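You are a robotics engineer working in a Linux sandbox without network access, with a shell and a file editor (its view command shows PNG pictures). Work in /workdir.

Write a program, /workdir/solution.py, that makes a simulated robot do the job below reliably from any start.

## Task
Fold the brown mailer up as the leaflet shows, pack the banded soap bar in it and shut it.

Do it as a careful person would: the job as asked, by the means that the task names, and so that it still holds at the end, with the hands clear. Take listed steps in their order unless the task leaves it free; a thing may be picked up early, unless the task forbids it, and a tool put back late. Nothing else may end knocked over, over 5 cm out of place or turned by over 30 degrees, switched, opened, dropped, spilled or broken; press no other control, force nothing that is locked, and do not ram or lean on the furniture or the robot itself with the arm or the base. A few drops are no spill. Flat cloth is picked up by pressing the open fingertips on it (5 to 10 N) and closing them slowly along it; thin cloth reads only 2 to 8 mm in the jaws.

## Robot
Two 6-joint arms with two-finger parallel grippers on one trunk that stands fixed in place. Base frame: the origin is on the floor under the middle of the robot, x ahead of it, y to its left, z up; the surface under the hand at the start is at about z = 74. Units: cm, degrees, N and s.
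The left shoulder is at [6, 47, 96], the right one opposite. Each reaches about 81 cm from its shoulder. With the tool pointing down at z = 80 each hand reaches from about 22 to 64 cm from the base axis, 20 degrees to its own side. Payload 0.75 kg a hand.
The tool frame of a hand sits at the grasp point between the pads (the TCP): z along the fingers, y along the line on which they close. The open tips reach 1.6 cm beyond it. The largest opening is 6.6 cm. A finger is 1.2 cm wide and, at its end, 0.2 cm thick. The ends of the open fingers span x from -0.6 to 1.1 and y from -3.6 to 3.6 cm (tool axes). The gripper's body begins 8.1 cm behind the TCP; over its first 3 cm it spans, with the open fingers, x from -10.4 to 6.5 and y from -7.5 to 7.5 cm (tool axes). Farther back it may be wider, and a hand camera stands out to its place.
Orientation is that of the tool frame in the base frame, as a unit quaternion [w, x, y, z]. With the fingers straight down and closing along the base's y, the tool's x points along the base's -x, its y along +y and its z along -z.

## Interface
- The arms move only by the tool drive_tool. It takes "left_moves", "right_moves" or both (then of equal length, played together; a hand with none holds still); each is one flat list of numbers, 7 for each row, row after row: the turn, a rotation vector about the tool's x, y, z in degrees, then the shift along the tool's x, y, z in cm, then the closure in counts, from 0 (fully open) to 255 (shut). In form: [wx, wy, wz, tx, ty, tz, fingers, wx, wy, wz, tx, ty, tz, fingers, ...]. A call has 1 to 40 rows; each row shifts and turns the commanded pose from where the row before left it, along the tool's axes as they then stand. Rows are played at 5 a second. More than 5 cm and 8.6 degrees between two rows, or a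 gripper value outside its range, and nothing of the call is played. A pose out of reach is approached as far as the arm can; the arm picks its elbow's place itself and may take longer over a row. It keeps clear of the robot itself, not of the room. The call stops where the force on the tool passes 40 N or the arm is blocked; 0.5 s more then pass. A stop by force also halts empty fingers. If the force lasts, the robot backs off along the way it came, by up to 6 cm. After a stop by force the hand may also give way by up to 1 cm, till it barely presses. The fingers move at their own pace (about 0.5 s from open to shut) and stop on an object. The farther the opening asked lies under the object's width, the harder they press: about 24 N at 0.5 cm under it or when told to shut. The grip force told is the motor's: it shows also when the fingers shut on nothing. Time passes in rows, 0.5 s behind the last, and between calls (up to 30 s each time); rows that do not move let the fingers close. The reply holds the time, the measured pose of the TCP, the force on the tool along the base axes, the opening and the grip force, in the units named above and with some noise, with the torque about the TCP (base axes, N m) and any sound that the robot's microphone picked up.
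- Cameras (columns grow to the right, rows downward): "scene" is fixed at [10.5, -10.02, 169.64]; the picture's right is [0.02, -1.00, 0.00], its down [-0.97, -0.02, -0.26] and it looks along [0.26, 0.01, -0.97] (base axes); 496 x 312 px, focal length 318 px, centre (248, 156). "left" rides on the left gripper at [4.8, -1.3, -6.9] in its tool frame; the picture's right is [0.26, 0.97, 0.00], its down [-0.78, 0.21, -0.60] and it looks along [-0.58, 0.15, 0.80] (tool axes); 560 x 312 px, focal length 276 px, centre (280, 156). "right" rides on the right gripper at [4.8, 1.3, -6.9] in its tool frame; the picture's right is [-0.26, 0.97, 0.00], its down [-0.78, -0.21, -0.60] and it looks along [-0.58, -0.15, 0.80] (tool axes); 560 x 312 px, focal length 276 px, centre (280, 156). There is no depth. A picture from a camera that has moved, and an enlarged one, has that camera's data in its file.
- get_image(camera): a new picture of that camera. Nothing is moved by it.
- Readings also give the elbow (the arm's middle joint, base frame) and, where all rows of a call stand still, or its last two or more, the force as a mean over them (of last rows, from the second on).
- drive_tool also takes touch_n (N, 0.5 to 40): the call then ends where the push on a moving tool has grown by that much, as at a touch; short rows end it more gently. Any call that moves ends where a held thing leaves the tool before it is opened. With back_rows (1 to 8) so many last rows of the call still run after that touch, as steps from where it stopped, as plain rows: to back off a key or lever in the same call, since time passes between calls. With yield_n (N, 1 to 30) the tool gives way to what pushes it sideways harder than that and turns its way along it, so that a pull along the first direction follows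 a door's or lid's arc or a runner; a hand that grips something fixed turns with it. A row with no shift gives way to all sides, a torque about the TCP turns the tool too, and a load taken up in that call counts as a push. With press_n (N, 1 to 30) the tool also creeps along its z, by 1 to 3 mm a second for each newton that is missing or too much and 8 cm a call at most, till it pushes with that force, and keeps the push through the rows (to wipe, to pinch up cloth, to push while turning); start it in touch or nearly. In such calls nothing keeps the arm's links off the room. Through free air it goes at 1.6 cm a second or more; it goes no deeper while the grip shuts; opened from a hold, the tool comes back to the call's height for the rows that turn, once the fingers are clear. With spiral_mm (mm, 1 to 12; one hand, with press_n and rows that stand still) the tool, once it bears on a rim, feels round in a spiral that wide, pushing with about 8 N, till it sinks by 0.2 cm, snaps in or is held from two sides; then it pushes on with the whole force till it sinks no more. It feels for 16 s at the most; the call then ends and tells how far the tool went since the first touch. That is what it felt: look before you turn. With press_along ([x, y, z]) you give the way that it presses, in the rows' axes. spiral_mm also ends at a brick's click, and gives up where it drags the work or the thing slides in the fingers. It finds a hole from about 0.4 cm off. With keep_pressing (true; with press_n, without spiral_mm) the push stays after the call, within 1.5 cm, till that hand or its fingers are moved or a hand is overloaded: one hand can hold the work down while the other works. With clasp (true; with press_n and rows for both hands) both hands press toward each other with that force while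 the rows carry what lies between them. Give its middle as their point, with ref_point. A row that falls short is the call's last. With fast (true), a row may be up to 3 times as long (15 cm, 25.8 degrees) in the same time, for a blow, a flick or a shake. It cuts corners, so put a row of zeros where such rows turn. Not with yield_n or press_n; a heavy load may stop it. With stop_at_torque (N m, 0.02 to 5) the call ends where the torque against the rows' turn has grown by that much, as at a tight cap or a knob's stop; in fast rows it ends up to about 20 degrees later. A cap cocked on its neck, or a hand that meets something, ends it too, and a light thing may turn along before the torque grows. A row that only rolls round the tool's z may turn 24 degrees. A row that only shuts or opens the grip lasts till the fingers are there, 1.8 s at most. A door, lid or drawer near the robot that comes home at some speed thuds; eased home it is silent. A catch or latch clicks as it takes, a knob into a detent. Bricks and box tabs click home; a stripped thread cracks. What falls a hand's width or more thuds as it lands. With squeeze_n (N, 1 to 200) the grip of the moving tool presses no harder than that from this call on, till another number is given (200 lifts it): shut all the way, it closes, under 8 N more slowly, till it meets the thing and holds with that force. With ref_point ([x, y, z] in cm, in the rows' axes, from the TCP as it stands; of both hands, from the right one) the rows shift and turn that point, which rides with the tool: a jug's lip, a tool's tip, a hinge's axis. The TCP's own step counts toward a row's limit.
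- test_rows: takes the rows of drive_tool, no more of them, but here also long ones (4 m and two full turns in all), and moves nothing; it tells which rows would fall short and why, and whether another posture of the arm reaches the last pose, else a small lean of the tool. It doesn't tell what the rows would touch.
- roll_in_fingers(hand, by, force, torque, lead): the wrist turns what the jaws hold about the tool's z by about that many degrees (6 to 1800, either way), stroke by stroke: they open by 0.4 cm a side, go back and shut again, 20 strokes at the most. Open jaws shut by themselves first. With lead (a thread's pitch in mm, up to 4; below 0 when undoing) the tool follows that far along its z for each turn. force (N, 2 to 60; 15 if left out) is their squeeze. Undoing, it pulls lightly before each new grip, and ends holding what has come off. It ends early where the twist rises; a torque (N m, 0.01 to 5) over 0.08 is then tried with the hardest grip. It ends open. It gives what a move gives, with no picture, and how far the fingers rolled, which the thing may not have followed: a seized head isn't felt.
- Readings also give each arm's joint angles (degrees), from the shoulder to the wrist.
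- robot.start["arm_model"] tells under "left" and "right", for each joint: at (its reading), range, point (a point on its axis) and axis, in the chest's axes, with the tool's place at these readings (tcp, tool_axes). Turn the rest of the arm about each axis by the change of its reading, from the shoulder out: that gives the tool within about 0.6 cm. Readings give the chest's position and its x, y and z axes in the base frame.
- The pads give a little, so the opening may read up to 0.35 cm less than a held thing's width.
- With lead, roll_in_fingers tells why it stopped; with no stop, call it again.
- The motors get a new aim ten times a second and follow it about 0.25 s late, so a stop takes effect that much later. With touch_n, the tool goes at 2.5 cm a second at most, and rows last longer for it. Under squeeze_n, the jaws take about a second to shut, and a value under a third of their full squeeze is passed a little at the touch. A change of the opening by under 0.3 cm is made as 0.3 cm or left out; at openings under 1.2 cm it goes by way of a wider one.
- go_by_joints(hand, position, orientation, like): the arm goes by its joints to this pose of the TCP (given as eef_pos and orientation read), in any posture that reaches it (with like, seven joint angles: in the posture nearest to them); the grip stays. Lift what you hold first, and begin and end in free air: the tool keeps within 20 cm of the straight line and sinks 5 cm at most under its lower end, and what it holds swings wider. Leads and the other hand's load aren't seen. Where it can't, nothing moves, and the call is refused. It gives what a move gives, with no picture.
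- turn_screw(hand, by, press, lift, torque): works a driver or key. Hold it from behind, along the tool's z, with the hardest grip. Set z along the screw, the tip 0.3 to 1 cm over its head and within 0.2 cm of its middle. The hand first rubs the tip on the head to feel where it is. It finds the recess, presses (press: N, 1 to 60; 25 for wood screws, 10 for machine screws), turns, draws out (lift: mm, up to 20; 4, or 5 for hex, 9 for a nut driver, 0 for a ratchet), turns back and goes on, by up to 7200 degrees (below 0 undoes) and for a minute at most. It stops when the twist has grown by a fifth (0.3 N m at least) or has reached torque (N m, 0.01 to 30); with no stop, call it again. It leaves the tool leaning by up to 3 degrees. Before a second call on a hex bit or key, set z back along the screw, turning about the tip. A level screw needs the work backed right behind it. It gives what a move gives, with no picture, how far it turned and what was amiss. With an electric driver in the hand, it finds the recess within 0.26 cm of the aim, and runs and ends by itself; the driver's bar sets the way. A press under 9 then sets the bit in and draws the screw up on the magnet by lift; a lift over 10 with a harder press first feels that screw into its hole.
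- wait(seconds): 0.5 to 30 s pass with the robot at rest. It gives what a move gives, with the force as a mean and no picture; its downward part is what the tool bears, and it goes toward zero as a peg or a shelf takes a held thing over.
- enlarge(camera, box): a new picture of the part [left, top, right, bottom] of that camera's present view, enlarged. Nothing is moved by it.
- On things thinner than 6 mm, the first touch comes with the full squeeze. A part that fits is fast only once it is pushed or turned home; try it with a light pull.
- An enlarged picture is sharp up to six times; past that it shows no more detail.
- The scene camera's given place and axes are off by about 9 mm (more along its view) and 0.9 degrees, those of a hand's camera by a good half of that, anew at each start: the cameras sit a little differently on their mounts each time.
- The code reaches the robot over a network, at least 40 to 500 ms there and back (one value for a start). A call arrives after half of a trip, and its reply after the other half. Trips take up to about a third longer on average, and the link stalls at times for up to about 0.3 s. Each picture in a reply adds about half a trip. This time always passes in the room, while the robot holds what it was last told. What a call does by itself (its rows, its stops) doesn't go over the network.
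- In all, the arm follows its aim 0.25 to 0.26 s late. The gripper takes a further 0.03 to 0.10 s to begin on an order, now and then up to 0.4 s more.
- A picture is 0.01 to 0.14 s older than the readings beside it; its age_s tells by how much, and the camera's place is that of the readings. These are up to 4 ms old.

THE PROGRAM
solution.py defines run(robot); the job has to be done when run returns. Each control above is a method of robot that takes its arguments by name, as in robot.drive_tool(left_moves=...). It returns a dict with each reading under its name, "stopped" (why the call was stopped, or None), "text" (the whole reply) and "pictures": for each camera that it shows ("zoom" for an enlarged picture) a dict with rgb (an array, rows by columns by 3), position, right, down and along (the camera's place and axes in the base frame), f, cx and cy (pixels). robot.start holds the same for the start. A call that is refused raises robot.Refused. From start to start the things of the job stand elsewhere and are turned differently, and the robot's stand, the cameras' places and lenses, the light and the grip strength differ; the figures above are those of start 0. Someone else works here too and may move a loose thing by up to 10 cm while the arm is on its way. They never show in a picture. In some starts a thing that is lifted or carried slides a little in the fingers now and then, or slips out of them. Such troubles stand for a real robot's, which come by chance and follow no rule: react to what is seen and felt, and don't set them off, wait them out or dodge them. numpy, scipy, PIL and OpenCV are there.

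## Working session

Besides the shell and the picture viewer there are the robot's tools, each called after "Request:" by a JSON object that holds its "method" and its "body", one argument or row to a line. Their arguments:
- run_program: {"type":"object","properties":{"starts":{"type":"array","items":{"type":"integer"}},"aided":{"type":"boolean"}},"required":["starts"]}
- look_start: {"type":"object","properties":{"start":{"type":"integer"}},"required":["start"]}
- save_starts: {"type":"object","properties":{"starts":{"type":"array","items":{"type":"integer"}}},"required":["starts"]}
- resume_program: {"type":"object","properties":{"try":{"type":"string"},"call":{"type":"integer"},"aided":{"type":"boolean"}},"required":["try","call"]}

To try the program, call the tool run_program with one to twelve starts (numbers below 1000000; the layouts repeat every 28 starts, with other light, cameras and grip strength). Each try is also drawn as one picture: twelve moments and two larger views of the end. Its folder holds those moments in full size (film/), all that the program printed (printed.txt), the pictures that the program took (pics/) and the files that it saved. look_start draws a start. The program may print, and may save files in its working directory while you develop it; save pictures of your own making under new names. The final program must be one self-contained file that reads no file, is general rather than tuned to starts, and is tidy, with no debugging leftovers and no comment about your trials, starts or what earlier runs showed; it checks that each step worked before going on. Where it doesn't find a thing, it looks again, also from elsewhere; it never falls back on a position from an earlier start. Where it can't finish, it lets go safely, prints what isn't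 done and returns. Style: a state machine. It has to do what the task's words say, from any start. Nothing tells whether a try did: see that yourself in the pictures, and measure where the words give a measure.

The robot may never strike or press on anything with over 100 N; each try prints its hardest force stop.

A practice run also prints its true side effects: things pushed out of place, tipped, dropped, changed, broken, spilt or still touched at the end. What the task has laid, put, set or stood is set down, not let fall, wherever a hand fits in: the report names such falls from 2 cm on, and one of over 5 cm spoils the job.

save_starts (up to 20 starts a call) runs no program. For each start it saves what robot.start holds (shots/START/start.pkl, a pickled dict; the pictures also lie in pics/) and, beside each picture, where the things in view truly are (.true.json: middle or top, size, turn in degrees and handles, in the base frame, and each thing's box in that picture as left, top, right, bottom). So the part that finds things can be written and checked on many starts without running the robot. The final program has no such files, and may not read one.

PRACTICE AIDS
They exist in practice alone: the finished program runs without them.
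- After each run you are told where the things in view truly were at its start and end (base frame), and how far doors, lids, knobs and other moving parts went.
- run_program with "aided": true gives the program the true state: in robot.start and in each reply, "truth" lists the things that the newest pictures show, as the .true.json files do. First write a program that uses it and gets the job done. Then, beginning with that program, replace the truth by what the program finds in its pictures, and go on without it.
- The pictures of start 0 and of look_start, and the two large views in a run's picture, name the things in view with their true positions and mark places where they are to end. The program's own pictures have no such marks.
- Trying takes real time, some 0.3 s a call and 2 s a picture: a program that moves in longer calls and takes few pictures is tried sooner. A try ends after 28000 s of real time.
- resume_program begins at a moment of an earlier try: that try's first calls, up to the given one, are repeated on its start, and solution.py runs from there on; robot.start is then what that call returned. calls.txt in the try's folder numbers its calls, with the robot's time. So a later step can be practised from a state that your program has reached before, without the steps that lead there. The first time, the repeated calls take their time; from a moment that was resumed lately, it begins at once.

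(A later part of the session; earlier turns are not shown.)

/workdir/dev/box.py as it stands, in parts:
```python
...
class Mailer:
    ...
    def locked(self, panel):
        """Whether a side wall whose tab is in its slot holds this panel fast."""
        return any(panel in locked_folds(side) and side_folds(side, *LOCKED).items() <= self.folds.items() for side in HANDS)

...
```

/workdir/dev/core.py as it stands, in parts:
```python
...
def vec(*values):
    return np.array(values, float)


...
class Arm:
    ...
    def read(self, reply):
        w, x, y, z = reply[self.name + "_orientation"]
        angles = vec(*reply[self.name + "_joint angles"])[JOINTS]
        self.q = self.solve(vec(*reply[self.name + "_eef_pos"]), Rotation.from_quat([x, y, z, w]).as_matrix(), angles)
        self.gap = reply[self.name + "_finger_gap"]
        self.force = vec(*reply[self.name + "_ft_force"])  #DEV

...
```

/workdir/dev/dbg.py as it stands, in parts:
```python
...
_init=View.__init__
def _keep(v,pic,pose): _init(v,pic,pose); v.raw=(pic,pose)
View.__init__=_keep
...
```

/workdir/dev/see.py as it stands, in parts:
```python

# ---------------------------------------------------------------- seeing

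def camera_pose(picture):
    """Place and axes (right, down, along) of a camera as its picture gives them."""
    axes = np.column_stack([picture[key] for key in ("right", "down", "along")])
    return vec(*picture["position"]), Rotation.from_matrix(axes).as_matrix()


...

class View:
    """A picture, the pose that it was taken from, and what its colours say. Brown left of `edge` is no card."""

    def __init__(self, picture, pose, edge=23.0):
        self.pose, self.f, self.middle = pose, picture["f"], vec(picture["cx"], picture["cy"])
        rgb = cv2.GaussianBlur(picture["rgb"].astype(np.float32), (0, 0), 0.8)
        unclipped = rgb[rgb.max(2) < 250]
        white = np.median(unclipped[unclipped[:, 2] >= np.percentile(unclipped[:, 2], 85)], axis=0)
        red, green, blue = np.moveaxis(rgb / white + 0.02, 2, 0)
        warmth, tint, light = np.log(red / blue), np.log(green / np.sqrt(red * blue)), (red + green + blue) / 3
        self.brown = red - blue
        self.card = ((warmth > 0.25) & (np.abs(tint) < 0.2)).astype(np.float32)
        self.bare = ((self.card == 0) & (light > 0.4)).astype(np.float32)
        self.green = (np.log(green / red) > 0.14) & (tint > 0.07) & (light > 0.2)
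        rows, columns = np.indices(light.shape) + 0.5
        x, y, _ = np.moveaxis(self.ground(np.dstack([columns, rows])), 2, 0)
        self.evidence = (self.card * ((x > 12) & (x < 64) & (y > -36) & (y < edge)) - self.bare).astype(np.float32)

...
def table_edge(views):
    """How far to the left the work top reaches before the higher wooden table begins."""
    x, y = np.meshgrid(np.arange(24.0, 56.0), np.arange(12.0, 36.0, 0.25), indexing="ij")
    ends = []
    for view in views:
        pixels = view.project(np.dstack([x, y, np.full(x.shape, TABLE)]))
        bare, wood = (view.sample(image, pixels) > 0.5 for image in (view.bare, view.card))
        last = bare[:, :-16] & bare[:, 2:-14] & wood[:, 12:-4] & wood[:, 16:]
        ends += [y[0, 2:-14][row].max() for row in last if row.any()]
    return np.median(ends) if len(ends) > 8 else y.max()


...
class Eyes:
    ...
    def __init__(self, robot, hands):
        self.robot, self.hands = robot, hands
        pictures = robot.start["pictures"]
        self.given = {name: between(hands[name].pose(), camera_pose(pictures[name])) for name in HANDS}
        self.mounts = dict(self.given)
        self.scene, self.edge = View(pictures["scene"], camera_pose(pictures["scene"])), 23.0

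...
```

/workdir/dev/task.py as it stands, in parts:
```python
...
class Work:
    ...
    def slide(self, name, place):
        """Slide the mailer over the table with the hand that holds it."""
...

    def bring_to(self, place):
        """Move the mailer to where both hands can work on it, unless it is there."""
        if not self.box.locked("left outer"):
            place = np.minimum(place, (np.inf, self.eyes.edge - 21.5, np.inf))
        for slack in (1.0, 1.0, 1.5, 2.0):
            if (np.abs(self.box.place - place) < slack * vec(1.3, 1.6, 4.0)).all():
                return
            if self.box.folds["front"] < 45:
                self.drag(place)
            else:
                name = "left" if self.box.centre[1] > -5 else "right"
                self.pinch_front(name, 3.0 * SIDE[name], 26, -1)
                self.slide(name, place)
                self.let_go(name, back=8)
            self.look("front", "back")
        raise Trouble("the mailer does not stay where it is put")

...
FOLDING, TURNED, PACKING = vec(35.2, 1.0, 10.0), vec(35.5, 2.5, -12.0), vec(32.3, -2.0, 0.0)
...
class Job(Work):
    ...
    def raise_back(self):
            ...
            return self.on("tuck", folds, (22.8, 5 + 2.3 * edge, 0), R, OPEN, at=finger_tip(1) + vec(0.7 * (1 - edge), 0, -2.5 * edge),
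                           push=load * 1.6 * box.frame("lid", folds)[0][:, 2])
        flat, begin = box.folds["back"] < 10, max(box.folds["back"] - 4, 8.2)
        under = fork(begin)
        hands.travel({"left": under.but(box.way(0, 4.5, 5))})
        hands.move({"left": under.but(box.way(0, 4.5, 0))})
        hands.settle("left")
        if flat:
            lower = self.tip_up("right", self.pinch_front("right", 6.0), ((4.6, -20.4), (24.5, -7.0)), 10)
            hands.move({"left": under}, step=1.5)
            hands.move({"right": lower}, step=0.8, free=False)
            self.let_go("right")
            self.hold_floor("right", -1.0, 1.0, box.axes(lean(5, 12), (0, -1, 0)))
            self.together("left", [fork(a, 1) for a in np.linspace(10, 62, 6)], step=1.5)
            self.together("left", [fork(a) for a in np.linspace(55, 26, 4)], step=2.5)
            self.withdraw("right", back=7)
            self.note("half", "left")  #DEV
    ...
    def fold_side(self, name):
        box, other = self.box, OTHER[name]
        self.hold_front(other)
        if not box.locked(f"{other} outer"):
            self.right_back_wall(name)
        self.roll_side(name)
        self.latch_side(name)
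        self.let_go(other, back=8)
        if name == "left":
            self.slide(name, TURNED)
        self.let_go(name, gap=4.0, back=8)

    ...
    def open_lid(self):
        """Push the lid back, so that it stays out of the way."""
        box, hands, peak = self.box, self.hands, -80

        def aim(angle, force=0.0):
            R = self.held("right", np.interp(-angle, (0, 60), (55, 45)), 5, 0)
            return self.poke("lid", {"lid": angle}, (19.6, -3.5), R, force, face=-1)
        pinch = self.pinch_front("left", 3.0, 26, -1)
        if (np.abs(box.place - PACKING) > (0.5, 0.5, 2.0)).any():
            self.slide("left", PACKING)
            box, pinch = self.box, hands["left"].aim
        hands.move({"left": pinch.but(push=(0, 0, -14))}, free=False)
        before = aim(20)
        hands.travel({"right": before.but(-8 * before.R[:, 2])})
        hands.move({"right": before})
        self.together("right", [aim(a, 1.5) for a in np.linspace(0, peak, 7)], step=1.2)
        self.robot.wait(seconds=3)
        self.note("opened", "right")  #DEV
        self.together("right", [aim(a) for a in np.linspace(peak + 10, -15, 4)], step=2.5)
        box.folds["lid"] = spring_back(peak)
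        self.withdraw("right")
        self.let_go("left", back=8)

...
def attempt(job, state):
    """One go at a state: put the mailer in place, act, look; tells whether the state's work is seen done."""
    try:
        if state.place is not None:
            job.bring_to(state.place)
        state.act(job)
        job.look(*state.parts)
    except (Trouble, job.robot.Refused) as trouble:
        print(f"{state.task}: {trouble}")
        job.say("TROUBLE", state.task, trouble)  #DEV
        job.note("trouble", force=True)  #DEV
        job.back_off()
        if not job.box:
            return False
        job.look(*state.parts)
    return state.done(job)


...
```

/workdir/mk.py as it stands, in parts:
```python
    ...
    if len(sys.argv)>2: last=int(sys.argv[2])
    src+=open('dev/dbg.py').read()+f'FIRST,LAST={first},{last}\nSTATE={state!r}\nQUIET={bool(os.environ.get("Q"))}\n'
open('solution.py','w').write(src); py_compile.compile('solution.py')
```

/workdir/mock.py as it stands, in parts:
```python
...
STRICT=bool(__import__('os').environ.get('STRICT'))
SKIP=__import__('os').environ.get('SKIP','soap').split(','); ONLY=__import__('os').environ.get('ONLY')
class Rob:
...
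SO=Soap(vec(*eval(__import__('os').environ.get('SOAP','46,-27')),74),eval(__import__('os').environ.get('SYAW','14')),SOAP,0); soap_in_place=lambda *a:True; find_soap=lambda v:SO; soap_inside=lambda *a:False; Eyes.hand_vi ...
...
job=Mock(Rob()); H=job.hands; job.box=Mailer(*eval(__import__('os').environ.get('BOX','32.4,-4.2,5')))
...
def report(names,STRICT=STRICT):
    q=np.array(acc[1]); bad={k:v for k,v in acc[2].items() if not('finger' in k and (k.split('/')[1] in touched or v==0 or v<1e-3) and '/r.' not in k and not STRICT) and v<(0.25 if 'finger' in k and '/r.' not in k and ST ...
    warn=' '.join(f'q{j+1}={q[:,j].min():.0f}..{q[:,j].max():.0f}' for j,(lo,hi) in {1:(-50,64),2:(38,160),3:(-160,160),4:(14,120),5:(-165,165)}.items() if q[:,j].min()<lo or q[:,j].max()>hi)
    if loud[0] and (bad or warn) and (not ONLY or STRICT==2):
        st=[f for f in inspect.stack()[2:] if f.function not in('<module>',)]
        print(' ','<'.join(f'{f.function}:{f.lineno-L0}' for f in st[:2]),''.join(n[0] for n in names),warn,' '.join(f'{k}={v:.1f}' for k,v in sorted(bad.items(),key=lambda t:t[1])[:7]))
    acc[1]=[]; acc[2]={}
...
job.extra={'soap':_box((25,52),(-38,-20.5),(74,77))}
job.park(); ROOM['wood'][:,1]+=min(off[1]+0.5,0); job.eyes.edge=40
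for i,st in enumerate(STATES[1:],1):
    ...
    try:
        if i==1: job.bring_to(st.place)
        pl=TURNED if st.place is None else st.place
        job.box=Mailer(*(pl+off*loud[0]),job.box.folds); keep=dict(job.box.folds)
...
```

Request:
{"method": "run_program", "body": {
  "starts": [1,3,7,9,11,4,6,10],
  "aided": true
}}

```text
start 1: the program crashed; ended at 4 s after 2 calls; force stops 0; side effects: none; picture: runs/083_start1/film.png
truly, at the start (base frame, cm): brown mailer middle [34.5, -7.9, 74.1], turned -114.0 degrees; banded soap bar middle [37.9, -27.6, 75.5], turned -24.0 degrees; brown mailer inside top [34.9, -8.1, 74.3], turned -114.0 degrees; guest soap middle [38.8, -37.0, 76.7], turned -88.0 degrees; guest soap middle [44.8, -37.0, 76.7], turned -93.0 degrees; brown mailer front wall middle [27.3, -4.8, 74.1], turned to 0.0 degrees (shut 90.0, open 0.0); brown mailer left front ear middle [31.7, 5.0, 74.1], turned to -0.0 degrees (shut 90.0, open 0.0); guest soap middle [32.8, -37.0, 76.7], turned -92.0 degrees; brown mailer left outer wall middle [39.1, 2.7, 74.1], turned to -0.0 degrees (shut 90.0, open 0.0); brown mailer left wall top middle [40.4, 5.5, 74.1], turned to -0.0 degrees (shut 90.0, open 0.0); guest soap middle [26.8, -37.0, 76.7], turned -87.0 degrees; washcloth middle [34.1, -57.7, 76.0], its own corners [[35.4, -57.5, 74.5], [42.8, -65.9, 74.5], [22.0, -57.0, 74.5], [34.5, -43.8, 74.6]], 40% lying open; brown mailer left inner wall middle [41.6, 8.3, 74.1], turned to -0.0 degrees (shut 90.0, open 0.0); brown mailer right front ear middle [23.1, -14.7, 74.1], turned to -0.0 degrees (shut 90.0, open 0.0); brown mailer back wall middle [41.7, -11.1, 74.1], turned to -0.0 degrees (shut 90.0, open 0.0);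 brown mailer left back ear middle [45.9, -1.2, 74.1], turned to 0.0 degrees (shut 90.0, open 0.0)
truly, at the end (base frame, cm): brown mailer middle [34.5, -7.9, 74.1], turned -114.0 degrees; banded soap bar middle [37.9, -27.6, 75.5], turned -24.0 degrees; brown mailer inside top [34.9, -8.1, 74.3], turned -114.0 degrees; guest soap middle [32.8, -37.0, 76.7], turned -92.0 degrees; guest soap middle [26.8, -37.0, 76.7], turned -87.0 degrees; guest soap middle [38.8, -37.0, 76.7], turned -88.0 degrees; brown mailer right inner wall middle [27.4, -24.1, 74.1], turned to -0.0 degrees (shut 90.0, open 0.0); brown mailer right wall top middle [28.6, -21.4, 74.1], turned to -0.0 degrees (shut 90.0, open 0.0); brown mailer right back ear middle [37.3, -20.9, 74.1], turned to 0.0 degrees (shut 90.0, open 0.0); brown mailer right outer wall middle [29.9, -18.6, 74.1], turned to -0.0 degrees (shut 90.0, open 0.0); guest soap middle [44.8, -37.0, 76.7], turned -93.0 degrees; brown mailer right lid wing middle [45.0, -23.1, 74.1], turned to 0.0 degrees (shut 90.0, open 0.0); brown mailer right front ear middle [23.1, -14.7, 74.1], turned to -0.0 degrees (shut 90.0, open 0.0); brown mailer back wall middle [41.7, -11.1, 74.1], turned to -0.0 degrees (shut 90.0, open 0.0); brown mailer lid middle [48.8, -14.2, 74.1], turned to -0.0 degrees (shut 90.0, open 0.0); brown mailer front wall middle [27.3, -4.8, 74.1], turned to 0.0 degrees (shut 90.0, open 0.0)
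truly, parts that move: brown mailer front wall turns from 90 (shut) to 0 (open) degrees: 0 at the start, 0 to 0 on the way, 0 at the end; brown mailer left front ear turns from 90 (shut) to 0 (open) degrees: -0 at the start, -0 to -0 on the way, -0 at the end; brown mailer left outer wall turns from 90 (shut) to 0 (open) degrees: -0 at the start, -0 to -0 on the way, -0 at the end; brown mailer left wall top turns from 90 (shut) to 0 (open) degrees: -0 at the start, -0 to -0 on the way, -0 at the end; brown mailer left inner wall turns from 90 (shut) to 0 (open) degrees: -0 at the start, -0 to -0 on the way, -0 at the end; brown mailer right front ear turns from 90 (shut) to 0 (open) degrees: -0 at the start, -0 to -0 on the way, -0 at the end; brown mailer back wall turns from 90 (shut) to 0 (open) degrees: -0 at the start, -0 to -0 on the way, -0 at the end; brown mailer left back ear turns from 90 (shut) to 0 (open) degrees: 0 at the start, 0 to 0 on the way, 0 at the end
Traceback (most recent call last):
  File "solution.py", line 1712, in run
    index,tries=(index+1,0) if attempt(job,STATES[index]) else (index,tries+1)
                               ~~~~~~~^^^^^^^^^^^^^^^^^^^
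  File "solution.py", line 1610, in attempt
    state.act(job)
    ~~~~~~~~~^^^^^
  File "solution.py", line 1050, in survey
    view = eyes.scene_view(vec(38, -5, TABLE), 32)
  File "solution.py", line 786, in scene_view
    return View(reply["pictures"]["zoom"], self.scene.pose, self.edge)
TypeError: _keep() takes 3 positional arguments but 4 were given

start 3: the program crashed; ended at 3 s after 2 calls; force stops 0; side effects: none; picture: runs/083_start3/film.png
truly, at the start (base frame, cm): brown mailer middle [32.3, 0.9, 74.1], turned -122.0 degrees; banded soap bar middle [32.6, -26.7, 75.5], turned -7.0 degrees; brown mailer inside top [32.6, 0.7, 74.3], turned -122.0 degrees; brown mailer left front ear middle [31.4, 14.1, 74.1], turned to -0.0 degrees (shut 90.0, open 0.0); brown mailer left outer wall middle [38.4, 10.7, 74.1], turned to -0.0 degrees (shut 90.0, open 0.0); brown mailer left wall top middle [40.1, 13.3, 74.1], turned to -0.0 degrees (shut 90.0, open 0.0); brown mailer left inner wall middle [41.7, 15.9, 74.1], turned to -0.0 degrees (shut 90.0, open 0.0); brown mailer front wall middle [25.6, 5.1, 74.1], turned to 0.0 degrees (shut 90.0, open 0.0); brown mailer left back ear middle [44.5, 5.9, 74.1], turned to 0.0 degrees (shut 90.0, open 0.0); brown mailer back wall middle [39.0, -3.3, 74.1], turned to -0.0 degrees (shut 90.0, open 0.0); brown mailer left lid wing middle [50.7, 0.8, 74.1], turned to 0.0 degrees (shut 90.0, open 0.0); brown mailer right front ear middle [20.0, -4.1, 74.1], turned to -0.0 degrees (shut 90.0, open 0.0); brown mailer right outer wall middle [26.1, -8.9, 74.1], turned to -0.0 degrees (shut 90.0, open 0.0); brown mailer lid middle [45.5, -7.4, 74.1], turned to -0.0 degrees (shut 90.0, open 0.0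); brown mailer right back ear middle [33.2, -12.3, 74.1], turned to 0.0 degrees (shut 90.0, open 0.0); brown mailer right inner wall middle [22.9, -14.1, 74.1], turned to -0.0 degrees (shut 90.0, open 0.0)
truly, at the end (base frame, cm): brown mailer middle [32.3, 0.9, 74.1], turned -122.0 degrees; banded soap bar middle [32.6, -26.7, 75.5], turned -7.0 degrees; brown mailer inside top [32.6, 0.7, 74.3], turned -122.0 degrees; guest soap middle [32.8, -37.0, 76.7], turned -92.0 degrees; guest soap middle [26.8, -37.0, 76.7], turned -87.0 degrees; guest soap middle [38.8, -37.0, 76.7], turned -88.0 degrees; guest soap middle [44.8, -37.0, 76.7], turned -93.0 degrees; brown mailer right lid wing middle [40.4, -15.6, 74.1], turned to 0.0 degrees (shut 90.0, open 0.0); brown mailer right back ear middle [33.2, -12.3, 74.1], turned to 0.0 degrees (shut 90.0, open 0.0); brown mailer right inner wall middle [22.9, -14.1, 74.1], turned to -0.0 degrees (shut 90.0, open 0.0); brown mailer left front ear middle [31.4, 14.1, 74.1], turned to -0.0 degrees (shut 90.0, open 0.0); brown mailer right wall top middle [24.5, -11.5, 74.1], turned to -0.0 degrees (shut 90.0, open 0.0); brown mailer left inner wall middle [41.7, 15.9, 74.1], turned to -0.0 degrees (shut 90.0, open 0.0); brown mailer right outer wall middle [26.1, -8.9, 74.1], turned to -0.0 degrees (shut 90.0, open 0.0); brown mailer left wall top middle [40.1, 13.3, 74.1], turned to -0.0 degrees (shut 90.0, open 0.0); brown mailer left outer wall middle [38.4, 10.7, 74.1], turned to -0.0 degrees (shut 90.0, open 0.0)
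truly, parts that move: brown mailer left front ear turns from 90 (shut) to 0 (open) degrees: -0 at the start, -0 to -0 on the way, -0 at the end; brown mailer left outer wall turns from 90 (shut) to 0 (open) degrees: -0 at the start, -0 to -0 on the way, -0 at the end; brown mailer left wall top turns from 90 (shut) to 0 (open) degrees: -0 at the start, -0 to -0 on the way, -0 at the end; brown mailer left inner wall turns from 90 (shut) to 0 (open) degrees: -0 at the start, -0 to -0 on the way, -0 at the end; brown mailer front wall turns from 90 (shut) to 0 (open) degrees: 0 at the start, 0 to 0 on the way, 0 at the end; brown mailer left back ear turns from 90 (shut) to 0 (open) degrees: 0 at the start, 0 to 0 on the way, 0 at the end; brown mailer back wall turns from 90 (shut) to 0 (open) degrees: -0 at the start, -0 to -0 on the way, -0 at the end; brown mailer left lid wing turns from 90 (shut) to 0 (open) degrees: 0 at the start, 0 to 0 on the way, 0 at the end
Traceback (most recent call last):
  File "solution.py", line 1712, in run
    index,tries=(index+1,0) if attempt(job,STATES[index]) else (index,tries+1)
                               ~~~~~~~^^^^^^^^^^^^^^^^^^^
  File "solution.py", line 1610, in attempt
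    state.act(job)
    ~~~~~~~~~^^^^^
  File "solution.py", line 1050, in survey
    view = eyes.scene_view(vec(38, -5, TABLE), 32)
  File "solution.py", line 786, in scene_view
    return View(reply["pictures"]["zoom"], self.scene.pose, self.edge)
TypeError: _keep() takes 3 positional arguments but 4 were given

start 7: the program crashed; ended at 4 s after 2 calls; force stops 0; side effects: none; picture: runs/083_start7/film.png
truly, at the start (base frame, cm): brown mailer middle [26.8, -5.1, 74.1], turned -92.0 degrees; banded soap bar middle [35.8, -32.7, 75.5], turned 170.0 degrees; brown mailer inside top [27.2, -5.1, 74.3], turned -92.0 degrees; brown mailer left outer wall middle [27.1, 6.5, 74.1], turned to -0.0 degrees (shut 90.0, open 0.0); brown mailer back wall middle [34.7, -5.3, 74.1], turned to -0.0 degrees (shut 90.0, open 0.0); brown mailer left back ear middle [34.9, 5.4, 74.1], turned to 0.0 degrees (shut 90.0, open 0.0); brown mailer left wall top middle [27.2, 9.6, 74.1], turned to -0.0 degrees (shut 90.0, open 0.0); brown mailer front wall middle [19.0, -4.9, 74.1], turned to -0.0 degrees (shut 90.0, open 0.0); brown mailer left front ear middle [19.4, 5.9, 74.1], turned to -0.0 degrees (shut 90.0, open 0.0); brown mailer left inner wall middle [27.3, 12.6, 74.1], turned to -0.0 degrees (shut 90.0, open 0.0); brown mailer lid middle [42.5, -5.5, 74.1], turned to -0.0 degrees (shut 90.0, open 0.0); brown mailer left lid wing middle [42.8, 4.2, 74.1], turned to 0.0 degrees (shut 90.0, open 0.0); brown mailer right outer wall middle [26.5, -16.7, 74.1], turned to -0.0 degrees (shut 90.0, open 0.0); brown mailer right back ear middle [34.3, -16.0, 74.1], turned to 0.0 degrees (shut 90.0, open 0.0); guest soap middle [44.8, -42.0, 76.7], turned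 -93.0 degrees; guest soap middle [38.8, -42.0, 76.7], turned -88.0 degrees
truly, at the end (base frame, cm): brown mailer middle [26.8, -5.1, 74.1], turned -92.0 degrees; banded soap bar middle [35.8, -32.7, 75.5], turned 170.0 degrees; brown mailer inside top [27.2, -5.1, 74.3], turned -92.0 degrees; brown mailer right inner wall middle [26.3, -22.8, 74.1], turned to -0.0 degrees (shut 90.0, open 0.0); guest soap middle [32.8, -42.0, 76.7], turned -92.0 degrees; brown mailer right wall top middle [26.4, -19.8, 74.1], turned to -0.0 degrees (shut 90.0, open 0.0); guest soap middle [26.8, -42.0, 76.7], turned -87.0 degrees; guest soap middle [38.8, -42.0, 76.7], turned -88.0 degrees; brown mailer right back ear middle [34.3, -16.0, 74.1], turned to 0.0 degrees (shut 90.0, open 0.0); brown mailer right outer wall middle [26.5, -16.7, 74.1], turned to -0.0 degrees (shut 90.0, open 0.0); guest soap middle [44.8, -42.0, 76.7], turned -93.0 degrees; brown mailer right lid wing middle [42.3, -15.2, 74.1], turned to 0.0 degrees (shut 90.0, open 0.0); brown mailer right front ear middle [18.8, -15.6, 74.1], turned to -0.0 degrees (shut 90.0, open 0.0); brown mailer left inner wall middle [27.3, 12.6, 74.1], turned to -0.0 degrees (shut 90.0, open 0.0); brown mailer back wall middle [34.7, -5.3, 74.1], turned to -0.0 degrees (shut 90.0, open 0.0); brown mailer left wall top middle [27.2, 9.6, 74.1], turned to -0.0 degrees (shut 90.0, open 0.0)
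truly, parts that move: brown mailer left outer wall turns from 90 (shut) to 0 (open) degrees: -0 at the start, -0 to -0 on the way, -0 at the end; brown mailer back wall turns from 90 (shut) to 0 (open) degrees: -0 at the start, -0 to -0 on the way, -0 at the end; brown mailer left back ear turns from 90 (shut) to 0 (open) degrees: 0 at the start, 0 to 0 on the way, 0 at the end; brown mailer left wall top turns from 90 (shut) to 0 (open) degrees: -0 at the start, -0 to -0 on the way, -0 at the end; brown mailer front wall turns from 90 (shut) to 0 (open) degrees: -0 at the start, -0 to -0 on the way, -0 at the end; brown mailer left front ear turns from 90 (shut) to 0 (open) degrees: -0 at the start, -0 to -0 on the way, -0 at the end; brown mailer left inner wall turns from 90 (shut) to 0 (open) degrees: -0 at the start, -0 to -0 on the way, -0 at the end; brown mailer lid turns from 90 (shut) to 0 (open) degrees: -0 at the start, -0 to -0 on the way, -0 at the end
Traceback (most recent call last):
  File "solution.py", line 1712, in run
    index,tries=(index+1,0) if attempt(job,STATES[index]) else (index,tries+1)
                               ~~~~~~~^^^^^^^^^^^^^^^^^^^
  File "solution.py", line 1610, in attempt
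    state.act(job)
    ~~~~~~~~~^^^^^
  File "solution.py", line 1050, in survey
    view = eyes.scene_view(vec(38, -5, TABLE), 32)
  File "solution.py", line 786, in scene_view
    return View(reply["pictures"]["zoom"], self.scene.pose, self.edge)
TypeError: _keep() takes 3 positional arguments but 4 were given

start 9: the program crashed; ended at 4 s after 2 calls; force stops 0; side effects: none; picture: runs/083_start9/film.png
truly, at the start (base frame, cm): brown mailer middle [33.7, 0.8, 74.1], turned -55.0 degrees; banded soap bar middle [41.2, -26.3, 75.5], turned -168.0 degrees; brown mailer inside top [34.0, 1.0, 74.3], turned -55.0 degrees; guest soap middle [44.8, -37.0, 76.7], turned -93.0 degrees; guest soap middle [38.8, -37.0, 76.7], turned -88.0 degrees; guest soap middle [32.8, -37.0, 76.7], turned -92.0 degrees; brown mailer right inner wall middle [43.8, -13.7, 74.1], turned to -0.0 degrees (shut 90.0, open 0.0); guest soap middle [26.8, -37.0, 76.7], turned -87.0 degrees; brown mailer back wall middle [40.2, 5.3, 74.1], turned to -0.0 degrees (shut 90.0, open 0.0); brown mailer left back ear middle [34.0, 14.1, 74.1], turned to 0.0 degrees (shut 90.0, open 0.0); brown mailer left outer wall middle [27.1, 10.4, 74.1], turned to -0.0 degrees (shut 90.0, open 0.0); brown mailer right wall top middle [42.1, -11.3, 74.1], turned to -0.0 degrees (shut 90.0, open 0.0); brown mailer left wall top middle [25.3, 12.9, 74.1], turned to -0.0 degrees (shut 90.0, open 0.0); brown mailer lid middle [46.6, 9.7, 74.1], turned to -0.0 degrees (shut 90.0, open 0.0); brown mailer left lid wing middle [41.1, 17.7, 74.1], turned to 0.0 degrees (shut 90.0, open 0.0); brown mailer front wall middle [27.2, -3.7, 74.1], turned to 0.0 degrees (shut 90.0, open 0.0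)
truly, at the end (base frame, cm): brown mailer middle [33.7, 0.8, 74.1], turned -55.0 degrees; banded soap bar middle [41.2, -26.3, 75.5], turned -168.0 degrees; brown mailer inside top [34.0, 1.0, 74.3], turned -55.0 degrees; guest soap middle [32.8, -37.0, 76.7], turned -92.0 degrees; guest soap middle [26.8, -37.0, 76.7], turned -87.0 degrees; guest soap middle [38.8, -37.0, 76.7], turned -88.0 degrees; guest soap middle [44.8, -37.0, 76.7], turned -93.0 degrees; brown mailer right front ear middle [33.4, -12.4, 74.1], turned to -0.0 degrees (shut 90.0, open 0.0); brown mailer left lid wing middle [41.1, 17.7, 74.1], turned to 0.0 degrees (shut 90.0, open 0.0); brown mailer right inner wall middle [43.8, -13.7, 74.1], turned to -0.0 degrees (shut 90.0, open 0.0); brown mailer left back ear middle [34.0, 14.1, 74.1], turned to 0.0 degrees (shut 90.0, open 0.0); brown mailer right wall top middle [42.1, -11.3, 74.1], turned to -0.0 degrees (shut 90.0, open 0.0); brown mailer left inner wall middle [23.6, 15.4, 74.1], turned to -0.0 degrees (shut 90.0, open 0.0); brown mailer right outer wall middle [40.3, -8.7, 74.1], turned to -0.0 degrees (shut 90.0, open 0.0); brown mailer left wall top middle [25.3, 12.9, 74.1], turned to -0.0 degrees (shut 90.0, open 0.0); brown mailer left outer wall middle [27.1, 10.4, 74.1], turned to -0.0 degrees (shut 90.0, open 0.0)
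truly, parts that move: brown mailer right inner wall turns from 90 (shut) to 0 (open) degrees: -0 at the start, -0 to -0 on the way, -0 at the end; brown mailer back wall turns from 90 (shut) to 0 (open) degrees: -0 at the start, -0 to -0 on the way, -0 at the end; brown mailer left back ear turns from 90 (shut) to 0 (open) degrees: 0 at the start, 0 to 0 on the way, 0 at the end; brown mailer left outer wall turns from 90 (shut) to 0 (open) degrees: -0 at the start, -0 to -0 on the way, -0 at the end; brown mailer right wall top turns from 90 (shut) to 0 (open) degrees: -0 at the start, -0 to -0 on the way, -0 at the end; brown mailer left wall top turns from 90 (shut) to 0 (open) degrees: -0 at the start, -0 to -0 on the way, -0 at the end; brown mailer lid turns from 90 (shut) to 0 (open) degrees: -0 at the start, -0 to -0 on the way, -0 at the end; brown mailer left lid wing turns from 90 (shut) to 0 (open) degrees: 0 at the start, 0 to 0 on the way, 0 at the end
Traceback (most recent call last):
  File "solution.py", line 1712, in run
    index,tries=(index+1,0) if attempt(job,STATES[index]) else (index,tries+1)
                               ~~~~~~~^^^^^^^^^^^^^^^^^^^
  File "solution.py", line 1610, in attempt
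    state.act(job)
    ~~~~~~~~~^^^^^
  File "solution.py", line 1050, in survey
    view = eyes.scene_view(vec(38, -5, TABLE), 32)
  File "solution.py", line 786, in scene_view
    return View(reply["pictures"]["zoom"], self.scene.pose, self.edge)
TypeError: _keep() takes 3 positional arguments but 4 were given

start 11: the program crashed; ended at 4 s after 2 calls; force stops 0; side effects: none; picture: runs/083_start11/film.png
truly, at the start (base frame, cm): brown mailer middle [35.5, -3.7, 74.1], turned -120.0 degrees; banded soap bar middle [39.2, -31.0, 75.5], turned 34.0 degrees; brown mailer inside top [35.8, -3.9, 74.3], turned -120.0 degrees; brown mailer left front ear middle [34.1, 9.4, 74.1], turned to -0.0 degrees (shut 90.0, open 0.0); brown mailer left outer wall middle [41.3, 6.3, 74.1], turned to -0.0 degrees (shut 90.0, open 0.0); brown mailer front wall middle [28.7, 0.2, 74.1], turned to 0.0 degrees (shut 90.0, open 0.0); brown mailer left wall top middle [42.8, 9.0, 74.1], turned to -0.0 degrees (shut 90.0, open 0.0); brown mailer left inner wall middle [44.3, 11.6, 74.1], turned to -0.0 degrees (shut 90.0, open 0.0); brown mailer left back ear middle [47.6, 1.7, 74.1], turned to 0.0 degrees (shut 90.0, open 0.0); brown mailer back wall middle [42.3, -7.7, 74.1], turned to -0.0 degrees (shut 90.0, open 0.0); brown mailer right front ear middle [23.4, -9.1, 74.1], turned to -0.0 degrees (shut 90.0, open 0.0); brown mailer right outer wall middle [29.7, -13.8, 74.1], turned to -0.0 degrees (shut 90.0, open 0.0); brown mailer right back ear middle [36.8, -16.9, 74.1], turned to 0.0 degrees (shut 90.0, open 0.0); brown mailer left lid wing middle [53.9, -3.2, 74.1], turned to 0.0 degrees (shut 90.0, open 0.0); brown mailer right inner wall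 middle [26.6, -19.0, 74.1], turned to -0.0 degrees (shut 90.0, open 0.0); brown mailer right wall top middle [28.1, -16.4, 74.1], turned to -0.0 degrees (shut 90.0, open 0.0)
truly, at the end (base frame, cm): brown mailer middle [35.5, -3.7, 74.1], turned -120.0 degrees; banded soap bar middle [39.2, -31.0, 75.5], turned 34.0 degrees; brown mailer inside top [35.8, -3.9, 74.3], turned -120.0 degrees; guest soap middle [32.8, -42.0, 76.7], turned -92.0 degrees; brown mailer right inner wall middle [26.6, -19.0, 74.1], turned to -0.0 degrees (shut 90.0, open 0.0); guest soap middle [26.8, -42.0, 76.7], turned -87.0 degrees; guest soap middle [38.8, -42.0, 76.7], turned -88.0 degrees; brown mailer right back ear middle [36.8, -16.9, 74.1], turned to 0.0 degrees (shut 90.0, open 0.0); brown mailer right wall top middle [28.1, -16.4, 74.1], turned to -0.0 degrees (shut 90.0, open 0.0); brown mailer right lid wing middle [44.2, -20.0, 74.1], turned to 0.0 degrees (shut 90.0, open 0.0); brown mailer right outer wall middle [29.7, -13.8, 74.1], turned to -0.0 degrees (shut 90.0, open 0.0); guest soap middle [44.8, -42.0, 76.7], turned -93.0 degrees; brown mailer right front ear middle [23.4, -9.1, 74.1], turned to -0.0 degrees (shut 90.0, open 0.0); brown mailer left front ear middle [34.1, 9.4, 74.1], turned to -0.0 degrees (shut 90.0, open 0.0); brown mailer back wall middle [42.3, -7.7, 74.1], turned to -0.0 degrees (shut 90.0, open 0.0); brown mailer lid middle [49.0, -11.6, 74.1], turned to -0.0 degrees (shut 90.0, open 0.0)
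truly, parts that move: brown mailer left front ear turns from 90 (shut) to 0 (open) degrees: -0 at the start, -0 to -0 on the way, -0 at the end; brown mailer left outer wall turns from 90 (shut) to 0 (open) degrees: -0 at the start, -0 to -0 on the way, -0 at the end; brown mailer front wall turns from 90 (shut) to 0 (open) degrees: 0 at the start, 0 to 0 on the way, 0 at the end; brown mailer left wall top turns from 90 (shut) to 0 (open) degrees: -0 at the start, -0 to -0 on the way, -0 at the end; brown mailer left inner wall turns from 90 (shut) to 0 (open) degrees: -0 at the start, -0 to -0 on the way, -0 at the end; brown mailer left back ear turns from 90 (shut) to 0 (open) degrees: 0 at the start, 0 to 0 on the way, 0 at the end; brown mailer back wall turns from 90 (shut) to 0 (open) degrees: -0 at the start, -0 to -0 on the way, -0 at the end; brown mailer right front ear turns from 90 (shut) to 0 (open) degrees: -0 at the start, -0 to -0 on the way, -0 at the end
Traceback (most recent call last):
  File "solution.py", line 1712, in run
    index,tries=(index+1,0) if attempt(job,STATES[index]) else (index,tries+1)
                               ~~~~~~~^^^^^^^^^^^^^^^^^^^
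  File "solution.py", line 1610, in attempt
    state.act(job)
    ~~~~~~~~~^^^^^
  File "solution.py", line 1050, in survey
    view = eyes.scene_view(vec(38, -5, TABLE), 32)
  File "solution.py", line 786, in scene_view
    return View(reply["pictures"]["zoom"], self.scene.pose, self.edge)
TypeError: _keep() takes 3 positional arguments but 4 were given

start 4: the program crashed; ended at 3 s after 2 calls; force stops 0; side effects: none; picture: runs/083_start4/film.png
truly, at the start (base frame, cm): brown mailer middle [33.5, -5.4, 74.1], turned -75.0 degrees; banded soap bar middle [48.6, -24.6, 75.5], turned 178.0 degrees; brown mailer inside top [33.9, -5.3, 74.3], turned -75.0 degrees; guest soap middle [44.8, -37.0, 76.7], turned -93.0 degrees; guest soap middle [38.8, -37.0, 76.7], turned -88.0 degrees; guest soap middle [32.8, -37.0, 76.7], turned -92.0 degrees; brown mailer right inner wall middle [38.2, -22.4, 74.1], turned to -0.0 degrees (shut 90.0, open 0.0); brown mailer right wall top middle [37.4, -19.5, 74.1], turned to -0.0 degrees (shut 90.0, open 0.0); brown mailer right outer wall middle [36.6, -16.5, 74.1], turned to -0.0 degrees (shut 90.0, open 0.0); brown mailer right back ear middle [43.9, -13.6, 74.1], turned to 0.0 degrees (shut 90.0, open 0.0); brown mailer left outer wall middle [30.4, 5.8, 74.1], turned to -0.0 degrees (shut 90.0, open 0.0); brown mailer right front ear middle [28.9, -17.8, 74.1], turned to -0.0 degrees (shut 90.0, open 0.0); brown mailer left front ear middle [23.2, 2.9, 74.1], turned to -0.0 degrees (shut 90.0, open 0.0); brown mailer left wall top middle [29.6, 8.8, 74.1], turned to -0.0 degrees (shut 90.0, open 0.0); brown mailer left inner wall middle [28.8, 11.7, 74.1], turned to -0.0 degrees (shut 90.0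, open 0.0); brown mailer front wall middle [25.9, -7.5, 74.1], turned to 0.0 degrees (shut 90.0, open 0.0)
truly, at the end (base frame, cm): brown mailer middle [33.5, -5.4, 74.1], turned -75.0 degrees; banded soap bar middle [48.6, -24.6, 75.5], turned 178.0 degrees; brown mailer inside top [33.9, -5.3, 74.3], turned -75.0 degrees; guest soap middle [32.8, -37.0, 76.7], turned -92.0 degrees; guest soap middle [26.8, -37.0, 76.7], turned -87.0 degrees; guest soap middle [38.8, -37.0, 76.7], turned -88.0 degrees; brown mailer right inner wall middle [38.2, -22.4, 74.1], turned to -0.0 degrees (shut 90.0, open 0.0); brown mailer right wall top middle [37.4, -19.5, 74.1], turned to -0.0 degrees (shut 90.0, open 0.0); brown mailer right front ear middle [28.9, -17.8, 74.1], turned to -0.0 degrees (shut 90.0, open 0.0); guest soap middle [44.8, -37.0, 76.7], turned -93.0 degrees; brown mailer right outer wall middle [36.6, -16.5, 74.1], turned to -0.0 degrees (shut 90.0, open 0.0); brown mailer right back ear middle [43.9, -13.6, 74.1], turned to 0.0 degrees (shut 90.0, open 0.0); brown mailer left inner wall middle [28.8, 11.7, 74.1], turned to -0.0 degrees (shut 90.0, open 0.0); brown mailer front wall middle [25.9, -7.5, 74.1], turned to 0.0 degrees (shut 90.0, open 0.0); brown mailer left wall top middle [29.6, 8.8, 74.1], turned to -0.0 degrees (shut 90.0, open 0.0); brown mailer left back ear middle [38.1, 7.1, 74.1], turned to 0.0 degrees (shut 90.0, open 0.0)
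truly, parts that move: brown mailer right inner wall turns from 90 (shut) to 0 (open) degrees: -0 at the start, -0 to -0 on the way, -0 at the end; brown mailer right wall top turns from 90 (shut) to 0 (open) degrees: -0 at the start, -0 to -0 on the way, -0 at the end; brown mailer right outer wall turns from 90 (shut) to 0 (open) degrees: -0 at the start, -0 to -0 on the way, -0 at the end; brown mailer right back ear turns from 90 (shut) to 0 (open) degrees: 0 at the start, 0 to 0 on the way, 0 at the end; brown mailer left outer wall turns from 90 (shut) to 0 (open) degrees: -0 at the start, -0 to -0 on the way, -0 at the end; brown mailer right front ear turns from 90 (shut) to 0 (open) degrees: -0 at the start, -0 to -0 on the way, -0 at the end; brown mailer left front ear turns from 90 (shut) to 0 (open) degrees: -0 at the start, -0 to -0 on the way, -0 at the end; brown mailer left wall top turns from 90 (shut) to 0 (open) degrees: -0 at the start, -0 to -0 on the way, -0 at the end
Traceback (most recent call last):
  File "solution.py", line 1712, in run
    index,tries=(index+1,0) if attempt(job,STATES[index]) else (index,tries+1)
                               ~~~~~~~^^^^^^^^^^^^^^^^^^^
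  File "solution.py", line 1610, in attempt
    state.act(job)
    ~~~~~~~~~^^^^^
  File "solution.py", line 1050, in survey
    view = eyes.scene_view(vec(38, -5, TABLE), 32)
  File "solution.py", line 786, in scene_view
    return View(reply["pictures"]["zoom"], self.scene.pose, self.edge)
TypeError: _keep() takes 3 positional arguments but 4 were given

start 6: the program crashed; ended at 4 s after 2 calls; force stops 0; side effects: none; picture: runs/083_start6/film.png
truly, at the start (base frame, cm): brown mailer middle [36.9, -3.6, 74.1], turned -101.0 degrees; banded soap bar middle [39.4, -32.4, 75.5], turned 11.0 degrees; brown mailer inside top [37.2, -3.7, 74.3], turned -101.0 degrees; brown mailer left front ear middle [31.4, 8.4, 74.1], turned to -0.0 degrees (shut 90.0, open 0.0); brown mailer left outer wall middle [39.1, 7.8, 74.1], turned to -0.0 degrees (shut 90.0, open 0.0); guest soap middle [38.8, -42.0, 76.7], turned -88.0 degrees; guest soap middle [32.8, -42.0, 76.7], turned -92.0 degrees; brown mailer left wall top middle [39.7, 10.8, 74.1], turned to -0.0 degrees (shut 90.0, open 0.0); brown mailer left inner wall middle [40.3, 13.7, 74.1], turned to -0.0 degrees (shut 90.0, open 0.0); guest soap middle [44.8, -42.0, 76.7], turned -93.0 degrees; brown mailer front wall middle [29.1, -2.1, 74.1], turned to 0.0 degrees (shut 90.0, open 0.0); guest soap middle [26.8, -42.0, 76.7], turned -87.0 degrees; brown mailer left back ear middle [46.6, 5.4, 74.1], turned to 0.0 degrees (shut 90.0, open 0.0); brown mailer right inner wall middle [33.4, -21.0, 74.1], turned to -0.0 degrees (shut 90.0, open 0.0); brown mailer back wall middle [44.6, -5.2, 74.1], turned to -0.0 degrees (shut 90.0, open 0.0); brown mailer right wall top middle [34.0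, -18.0, 74.1], turned to -0.0 degrees (shut 90.0, open 0.0)
truly, at the end (base frame, cm): brown mailer middle [36.9, -3.6, 74.1], turned -101.0 degrees; banded soap bar middle [39.4, -32.4, 75.5], turned 11.0 degrees; brown mailer inside top [37.2, -3.7, 74.3], turned -101.0 degrees; brown mailer right inner wall middle [33.4, -21.0, 74.1], turned to -0.0 degrees (shut 90.0, open 0.0); guest soap middle [32.8, -42.0, 76.7], turned -92.0 degrees; guest soap middle [26.8, -42.0, 76.7], turned -87.0 degrees; brown mailer right wall top middle [34.0, -18.0, 74.1], turned to -0.0 degrees (shut 90.0, open 0.0); guest soap middle [38.8, -42.0, 76.7], turned -88.0 degrees; brown mailer right outer wall middle [34.6, -15.0, 74.1], turned to -0.0 degrees (shut 90.0, open 0.0); guest soap middle [44.8, -42.0, 76.7], turned -93.0 degrees; brown mailer right back ear middle [42.3, -15.7, 74.1], turned to 0.0 degrees (shut 90.0, open 0.0); brown mailer right front ear middle [27.1, -12.6, 74.1], turned to -0.0 degrees (shut 90.0, open 0.0); brown mailer left inner wall middle [40.3, 13.7, 74.1], turned to -0.0 degrees (shut 90.0, open 0.0); brown mailer right lid wing middle [50.3, -16.2, 74.1], turned to 0.0 degrees (shut 90.0, open 0.0); brown mailer left wall top middle [39.7, 10.8, 74.1], turned to -0.0 degrees (shut 90.0, open 0.0); brown mailer left front ear middle [31.4, 8.4, 74.1], turned to -0.0 degrees (shut 90.0, open 0.0)
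truly, parts that move: brown mailer left front ear turns from 90 (shut) to 0 (open) degrees: -0 at the start, -0 to -0 on the way, -0 at the end; brown mailer left outer wall turns from 90 (shut) to 0 (open) degrees: -0 at the start, -0 to -0 on the way, -0 at the end; brown mailer left wall top turns from 90 (shut) to 0 (open) degrees: -0 at the start, -0 to -0 on the way, -0 at the end; brown mailer left inner wall turns from 90 (shut) to 0 (open) degrees: -0 at the start, -0 to -0 on the way, -0 at the end; brown mailer front wall turns from 90 (shut) to 0 (open) degrees: 0 at the start, 0 to 0 on the way, 0 at the end; brown mailer left back ear turns from 90 (shut) to 0 (open) degrees: 0 at the start, 0 to 0 on the way, 0 at the end; brown mailer right inner wall turns from 90 (shut) to 0 (open) degrees: -0 at the start, -0 to -0 on the way, -0 at the end; brown mailer back wall turns from 90 (shut) to 0 (open) degrees: -0 at the start, -0 to -0 on the way, -0 at the end
Traceback (most recent call last):
  File "solution.py", line 1712, in run
    index,tries=(index+1,0) if attempt(job,STATES[index]) else (index,tries+1)
                               ~~~~~~~^^^^^^^^^^^^^^^^^^^
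  File "solution.py", line 1610, in attempt
    state.act(job)
    ~~~~~~~~~^^^^^
  File "solution.py", line 1050, in survey
    view = eyes.scene_view(vec(38, -5, TABLE), 32)
  File "solution.py", line 786, in scene_view
    return View(reply["pictures"]["zoom"], self.scene.pose, self.edge)
TypeError: _keep() takes 3 positional arguments but 4 were given

start 10: the program crashed; ended at 3 s after 2 calls; force stops 0; side effects: none; picture: runs/083_start10/film.png
truly, at the start (base frame, cm): brown mailer middle [32.0, 3.1, 74.1], turned -71.0 degrees; banded soap bar middle [34.0, -23.9, 75.5], turned 14.0 degrees; brown mailer inside top [32.4, 3.2, 74.3], turned -71.0 degrees; brown mailer left back ear middle [35.8, 15.8, 74.1], turned to 0.0 degrees (shut 90.0, open 0.0); brown mailer left outer wall middle [28.2, 14.0, 74.1], turned to -0.0 degrees (shut 90.0, open 0.0); brown mailer left wall top middle [27.1, 16.9, 74.1], turned to -0.0 degrees (shut 90.0, open 0.0); brown mailer back wall middle [39.5, 5.7, 74.1], turned to -0.0 degrees (shut 90.0, open 0.0); brown mailer left inner wall middle [26.1, 19.8, 74.1], turned to -0.0 degrees (shut 90.0, open 0.0); brown mailer left lid wing middle [43.6, 17.4, 74.1], turned to 0.0 degrees (shut 90.0, open 0.0); brown mailer left front ear middle [21.1, 10.6, 74.1], turned to -0.0 degrees (shut 90.0, open 0.0); brown mailer lid middle [46.8, 8.3, 74.1], turned to -0.0 degrees (shut 90.0, open 0.0); brown mailer front wall middle [24.6, 0.5, 74.1], turned to 0.0 degrees (shut 90.0, open 0.0); brown mailer right front ear middle [28.2, -9.6, 74.1], turned to -0.0 degrees (shut 90.0, open 0.0); brown mailer right wall top middle [36.9, -10.8, 74.1], turned to -0.0 degrees (shut 90.0, open 0.0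); brown mailer right inner wall middle [37.9, -13.6, 74.1], turned to -0.0 degrees (shut 90.0, open 0.0); brown mailer right outer wall middle [35.9, -7.9, 74.1], turned to -0.0 degrees (shut 90.0, open 0.0)
truly, at the end (base frame, cm): brown mailer middle [32.0, 3.1, 74.1], turned -71.0 degrees; banded soap bar middle [34.0, -23.9, 75.5], turned 14.0 degrees; brown mailer inside top [32.4, 3.2, 74.3], turned -71.0 degrees; guest soap middle [32.8, -32.0, 76.7], turned -92.0 degrees; guest soap middle [26.8, -32.0, 76.7], turned -87.0 degrees; guest soap middle [38.8, -32.0, 76.7], turned -88.0 degrees; guest soap middle [44.8, -32.0, 76.7], turned -93.0 degrees; brown mailer left inner wall middle [26.1, 19.8, 74.1], turned to -0.0 degrees (shut 90.0, open 0.0); brown mailer right inner wall middle [37.9, -13.6, 74.1], turned to -0.0 degrees (shut 90.0, open 0.0); brown mailer left wall top middle [27.1, 16.9, 74.1], turned to -0.0 degrees (shut 90.0, open 0.0); brown mailer left back ear middle [35.8, 15.8, 74.1], turned to 0.0 degrees (shut 90.0, open 0.0); brown mailer right wall top middle [36.9, -10.8, 74.1], turned to -0.0 degrees (shut 90.0, open 0.0); brown mailer left lid wing middle [43.6, 17.4, 74.1], turned to 0.0 degrees (shut 90.0, open 0.0); brown mailer left outer wall middle [28.2, 14.0, 74.1], turned to -0.0 degrees (shut 90.0, open 0.0); brown mailer right front ear middle [28.2, -9.6, 74.1], turned to -0.0 degrees (shut 90.0, open 0.0); brown mailer right outer wall middle [35.9, -7.9, 74.1], turned to -0.0 degrees (shut 90.0, open 0.0)
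truly, parts that move: brown mailer left back ear turns from 90 (shut) to 0 (open) degrees: 0 at the start, 0 to 0 on the way, 0 at the end; brown mailer left outer wall turns from 90 (shut) to 0 (open) degrees: -0 at the start, -0 to -0 on the way, -0 at the end; brown mailer left wall top turns from 90 (shut) to 0 (open) degrees: -0 at the start, -0 to -0 on the way, -0 at the end; brown mailer back wall turns from 90 (shut) to 0 (open) degrees: -0 at the start, -0 to -0 on the way, -0 at the end; brown mailer left inner wall turns from 90 (shut) to 0 (open) degrees: -0 at the start, -0 to -0 on the way, -0 at the end; brown mailer left lid wing turns from 90 (shut) to 0 (open) degrees: 0 at the start, 0 to 0 on the way, 0 at the end; brown mailer left front ear turns from 90 (shut) to 0 (open) degrees: -0 at the start, -0 to -0 on the way, -0 at the end; brown mailer lid turns from 90 (shut) to 0 (open) degrees: -0 at the start, -0 to -0 on the way, -0 at the end
Traceback (most recent call last):
  File "solution.py", line 1712, in run
    index,tries=(index+1,0) if attempt(job,STATES[index]) else (index,tries+1)
                               ~~~~~~~^^^^^^^^^^^^^^^^^^^
  File "solution.py", line 1610, in attempt
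    state.act(job)
    ~~~~~~~~~^^^^^
  File "solution.py", line 1050, in survey
    view = eyes.scene_view(vec(38, -5, TABLE), 32)
  File "solution.py", line 786, in scene_view
    return View(reply["pictures"]["zoom"], self.scene.pose, self.edge)
TypeError: _keep() takes 3 positional arguments but 4 were given
```

```bash
cd /workdir; python3 - <<'E'
def sub(f,a,b):
    s=open(f).read(); assert a in s,(f,a); open(f,'w').write(s.replace(a,b,1))
T='dev/task.py'
sub('dev/dbg.py',"def _keep(v,pic,pose): _init(v,pic,pose); v.raw=(pic,pose)","def _keep(v,*a): _init(v,*a); v.raw=a")
sub(T,'''        if not self.box.locked("left outer"):
            place = np.minimum(place, (np.inf, self.eyes.edge - 21.5, np.inf))
''','')
sub(T,'''    def bring_to(self, place):''','''    def site(self, place):
        """A working place, shifted sideways with the free part of the work top."""
        return place + vec(0, 0.8 * np.clip(self.eyes.edge - EDGE, -7, 5), 0)

    def bring_to(self, place):''')
sub(T,"job.bring_to(state.place)","job.bring_to(job.site(state.place))")
sub(T,"self.slide(name, TURNED)","self.slide(name, self.site(TURNED))")
sub(T,'''(box.place - PACKING) > (0.5, 0.5, 2.0)).any():
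            self.slide("left", PACKING)''','''(box.place - self.site(PACKING)) > (0.5, 0.5, 2.0)).any():
            self.slide("left", self.site(PACKING))''')
sub('dev/see.py','''class View:''','''EDGE = 23.5     # about so far to the left the work top meets the wooden table


class View:''') if 0 else None
s=open('dev/see.py').read()
s=s.replace("# ---------------------------------------------------------------- seeing\n\n","# ---------------------------------------------------------------- seeing\n\nEDGE = 23.5     # about this far to the left the work top meets a wooden table\n\n\n")
s=s.replace("edge=23.0","edge=EDGE").replace('camera_pose(pictures["scene"])), 23.0','camera_pose(pictures["scene"])), EDGE').replace("else y.max()","else EDGE")
open('dev/see.py','w').write(s)
s=open('mock.py').read()
s=s.replace("ROOM['wood'][:,1]+=min(off[1]+0.5,0); job.eyes.edge=40","SH=float(__import__('os').environ.get('SH',0)); job.eyes.edge=EDGE+SH\nfor k in('wood','guests'): ROOM[k][:,1]+=SH\njob.extra['soap'][:,1]+=min(SH,0); job.box.centre[1]+=SH; SO.centre[1]+=SH*.8")
s=s.replace("job.bring_to(st.place)","job.bring_to(job.site(st.place))").replace("pl=TURNED if st.place is None else st.place","pl=job.site(TURNED if st.place is None else st.place)")
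s=s.replace("and not any(w in k for w in SKIP)}","and not any(w in k for w in SKIP) and (not ROOMONLY or k.split('/')[1] in ROOM or '/r.' in k)}").replace("SKIP=__import__","ROOMONLY=__import__('os').environ.get('ROOMONLY'); SKIP=__import__")
open('mock.py','w').write(s)
E
for c in "5|0 0 0" "5|1.3 1.6 4" "5|1.3 1.6 -4" "-5|1.3 -1.6 -4"; do echo "--- $c"; SH=${c%|*} ROOMONLY=1 ./mock.py "range(1,19)" ${c#*|} | grep -v "^[0-9]" | grep -v "l.cam/r.finger-1=1.0$" | cut -c1-150; done
```

```text
--- 5|0 0 0
TROUBLE 3 the right hand does not reach [28. 10. 86.] ['raise_back:341', 'pinch_front:99', 'approach:56']
rows 338
--- 5|1.3 1.6 4
TROUBLE 3 the right hand does not reach [29. 11. 86.] ['raise_back:341', 'pinch_front:99', 'approach:56']
rows 342
--- 5|1.3 1.6 -4
TROUBLE 3 the right hand does not reach [30. 12. 86.] ['raise_back:341', 'pinch_front:99', 'approach:56']
rows 337
--- -5|1.3 -1.6 -4
  hold:76<hold_floor:80 l q2=65..65 
  together:86<sweep_front:304 rl q2=22..65 
  withdraw:66<fold_front:320 lr q2=11..65 
  raise_back:338 l  l.dummy/leaflet=1.1
  raise_back:342 l  l.dummy/leaflet=0.7
[(array([  13.,   -2.,  138.,   51.,   47., -112.]), array([32., 30., 89.]), array([30., 38., 91.])), (array([  13.,   -2.,  138.,   51.,   47., -112.
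rows 2497
```

```bash
cd /workdir; sed -i 's/self.pinch_front("right", 6.0), ((4.6/self.pinch_front("right", 5.5, 16), ((4.6/' dev/task.py; sed -i "s/        if i==18 and loud.*//" mock.py
for c in "5|0 0 0" "5|1.3 1.6 4" "5|1.3 1.6 -4" "0|1.3 1.6 4"; do echo "--- $c"; SH=${c%|*} ROOMONLY=1 ./mock.py "range(1,19)" ${c#*|} | grep -v "^[0-9]" | grep -v "l.cam/r.finger-1=1.0$" | cut -c1-150; done
```

```text
--- 5|0 0 0
  roll_side:475<fold_side:511 l q6=-170..-161 
  together:86<roll_side:478 lr q6=-168..111 
  twist:616<fold_tuck:649 r q4=73..161 
  twist:619<fold_tuck:649 r q4=102..161 
rows 2510
--- 5|1.3 1.6 4
  roll_side:475<fold_side:511 l q6=-167..-158 
  approach:56<shut_lid:710 r q3=29..106 
  approach:57<shut_lid:710 r q3=32..37 
  shut_lid:711 r q3=38..63 
rows 2523
--- 5|1.3 1.6 -4
  roll_side:474<fold_side:511 l q6=-172..-20 
TROUBLE 8 the left hand does not reach [30. 31. 86.] ['<lambda>:750', 'fold_side:511', 'roll_side:475']
rows 1283
--- 0|1.3 1.6 4
rows 2517
```

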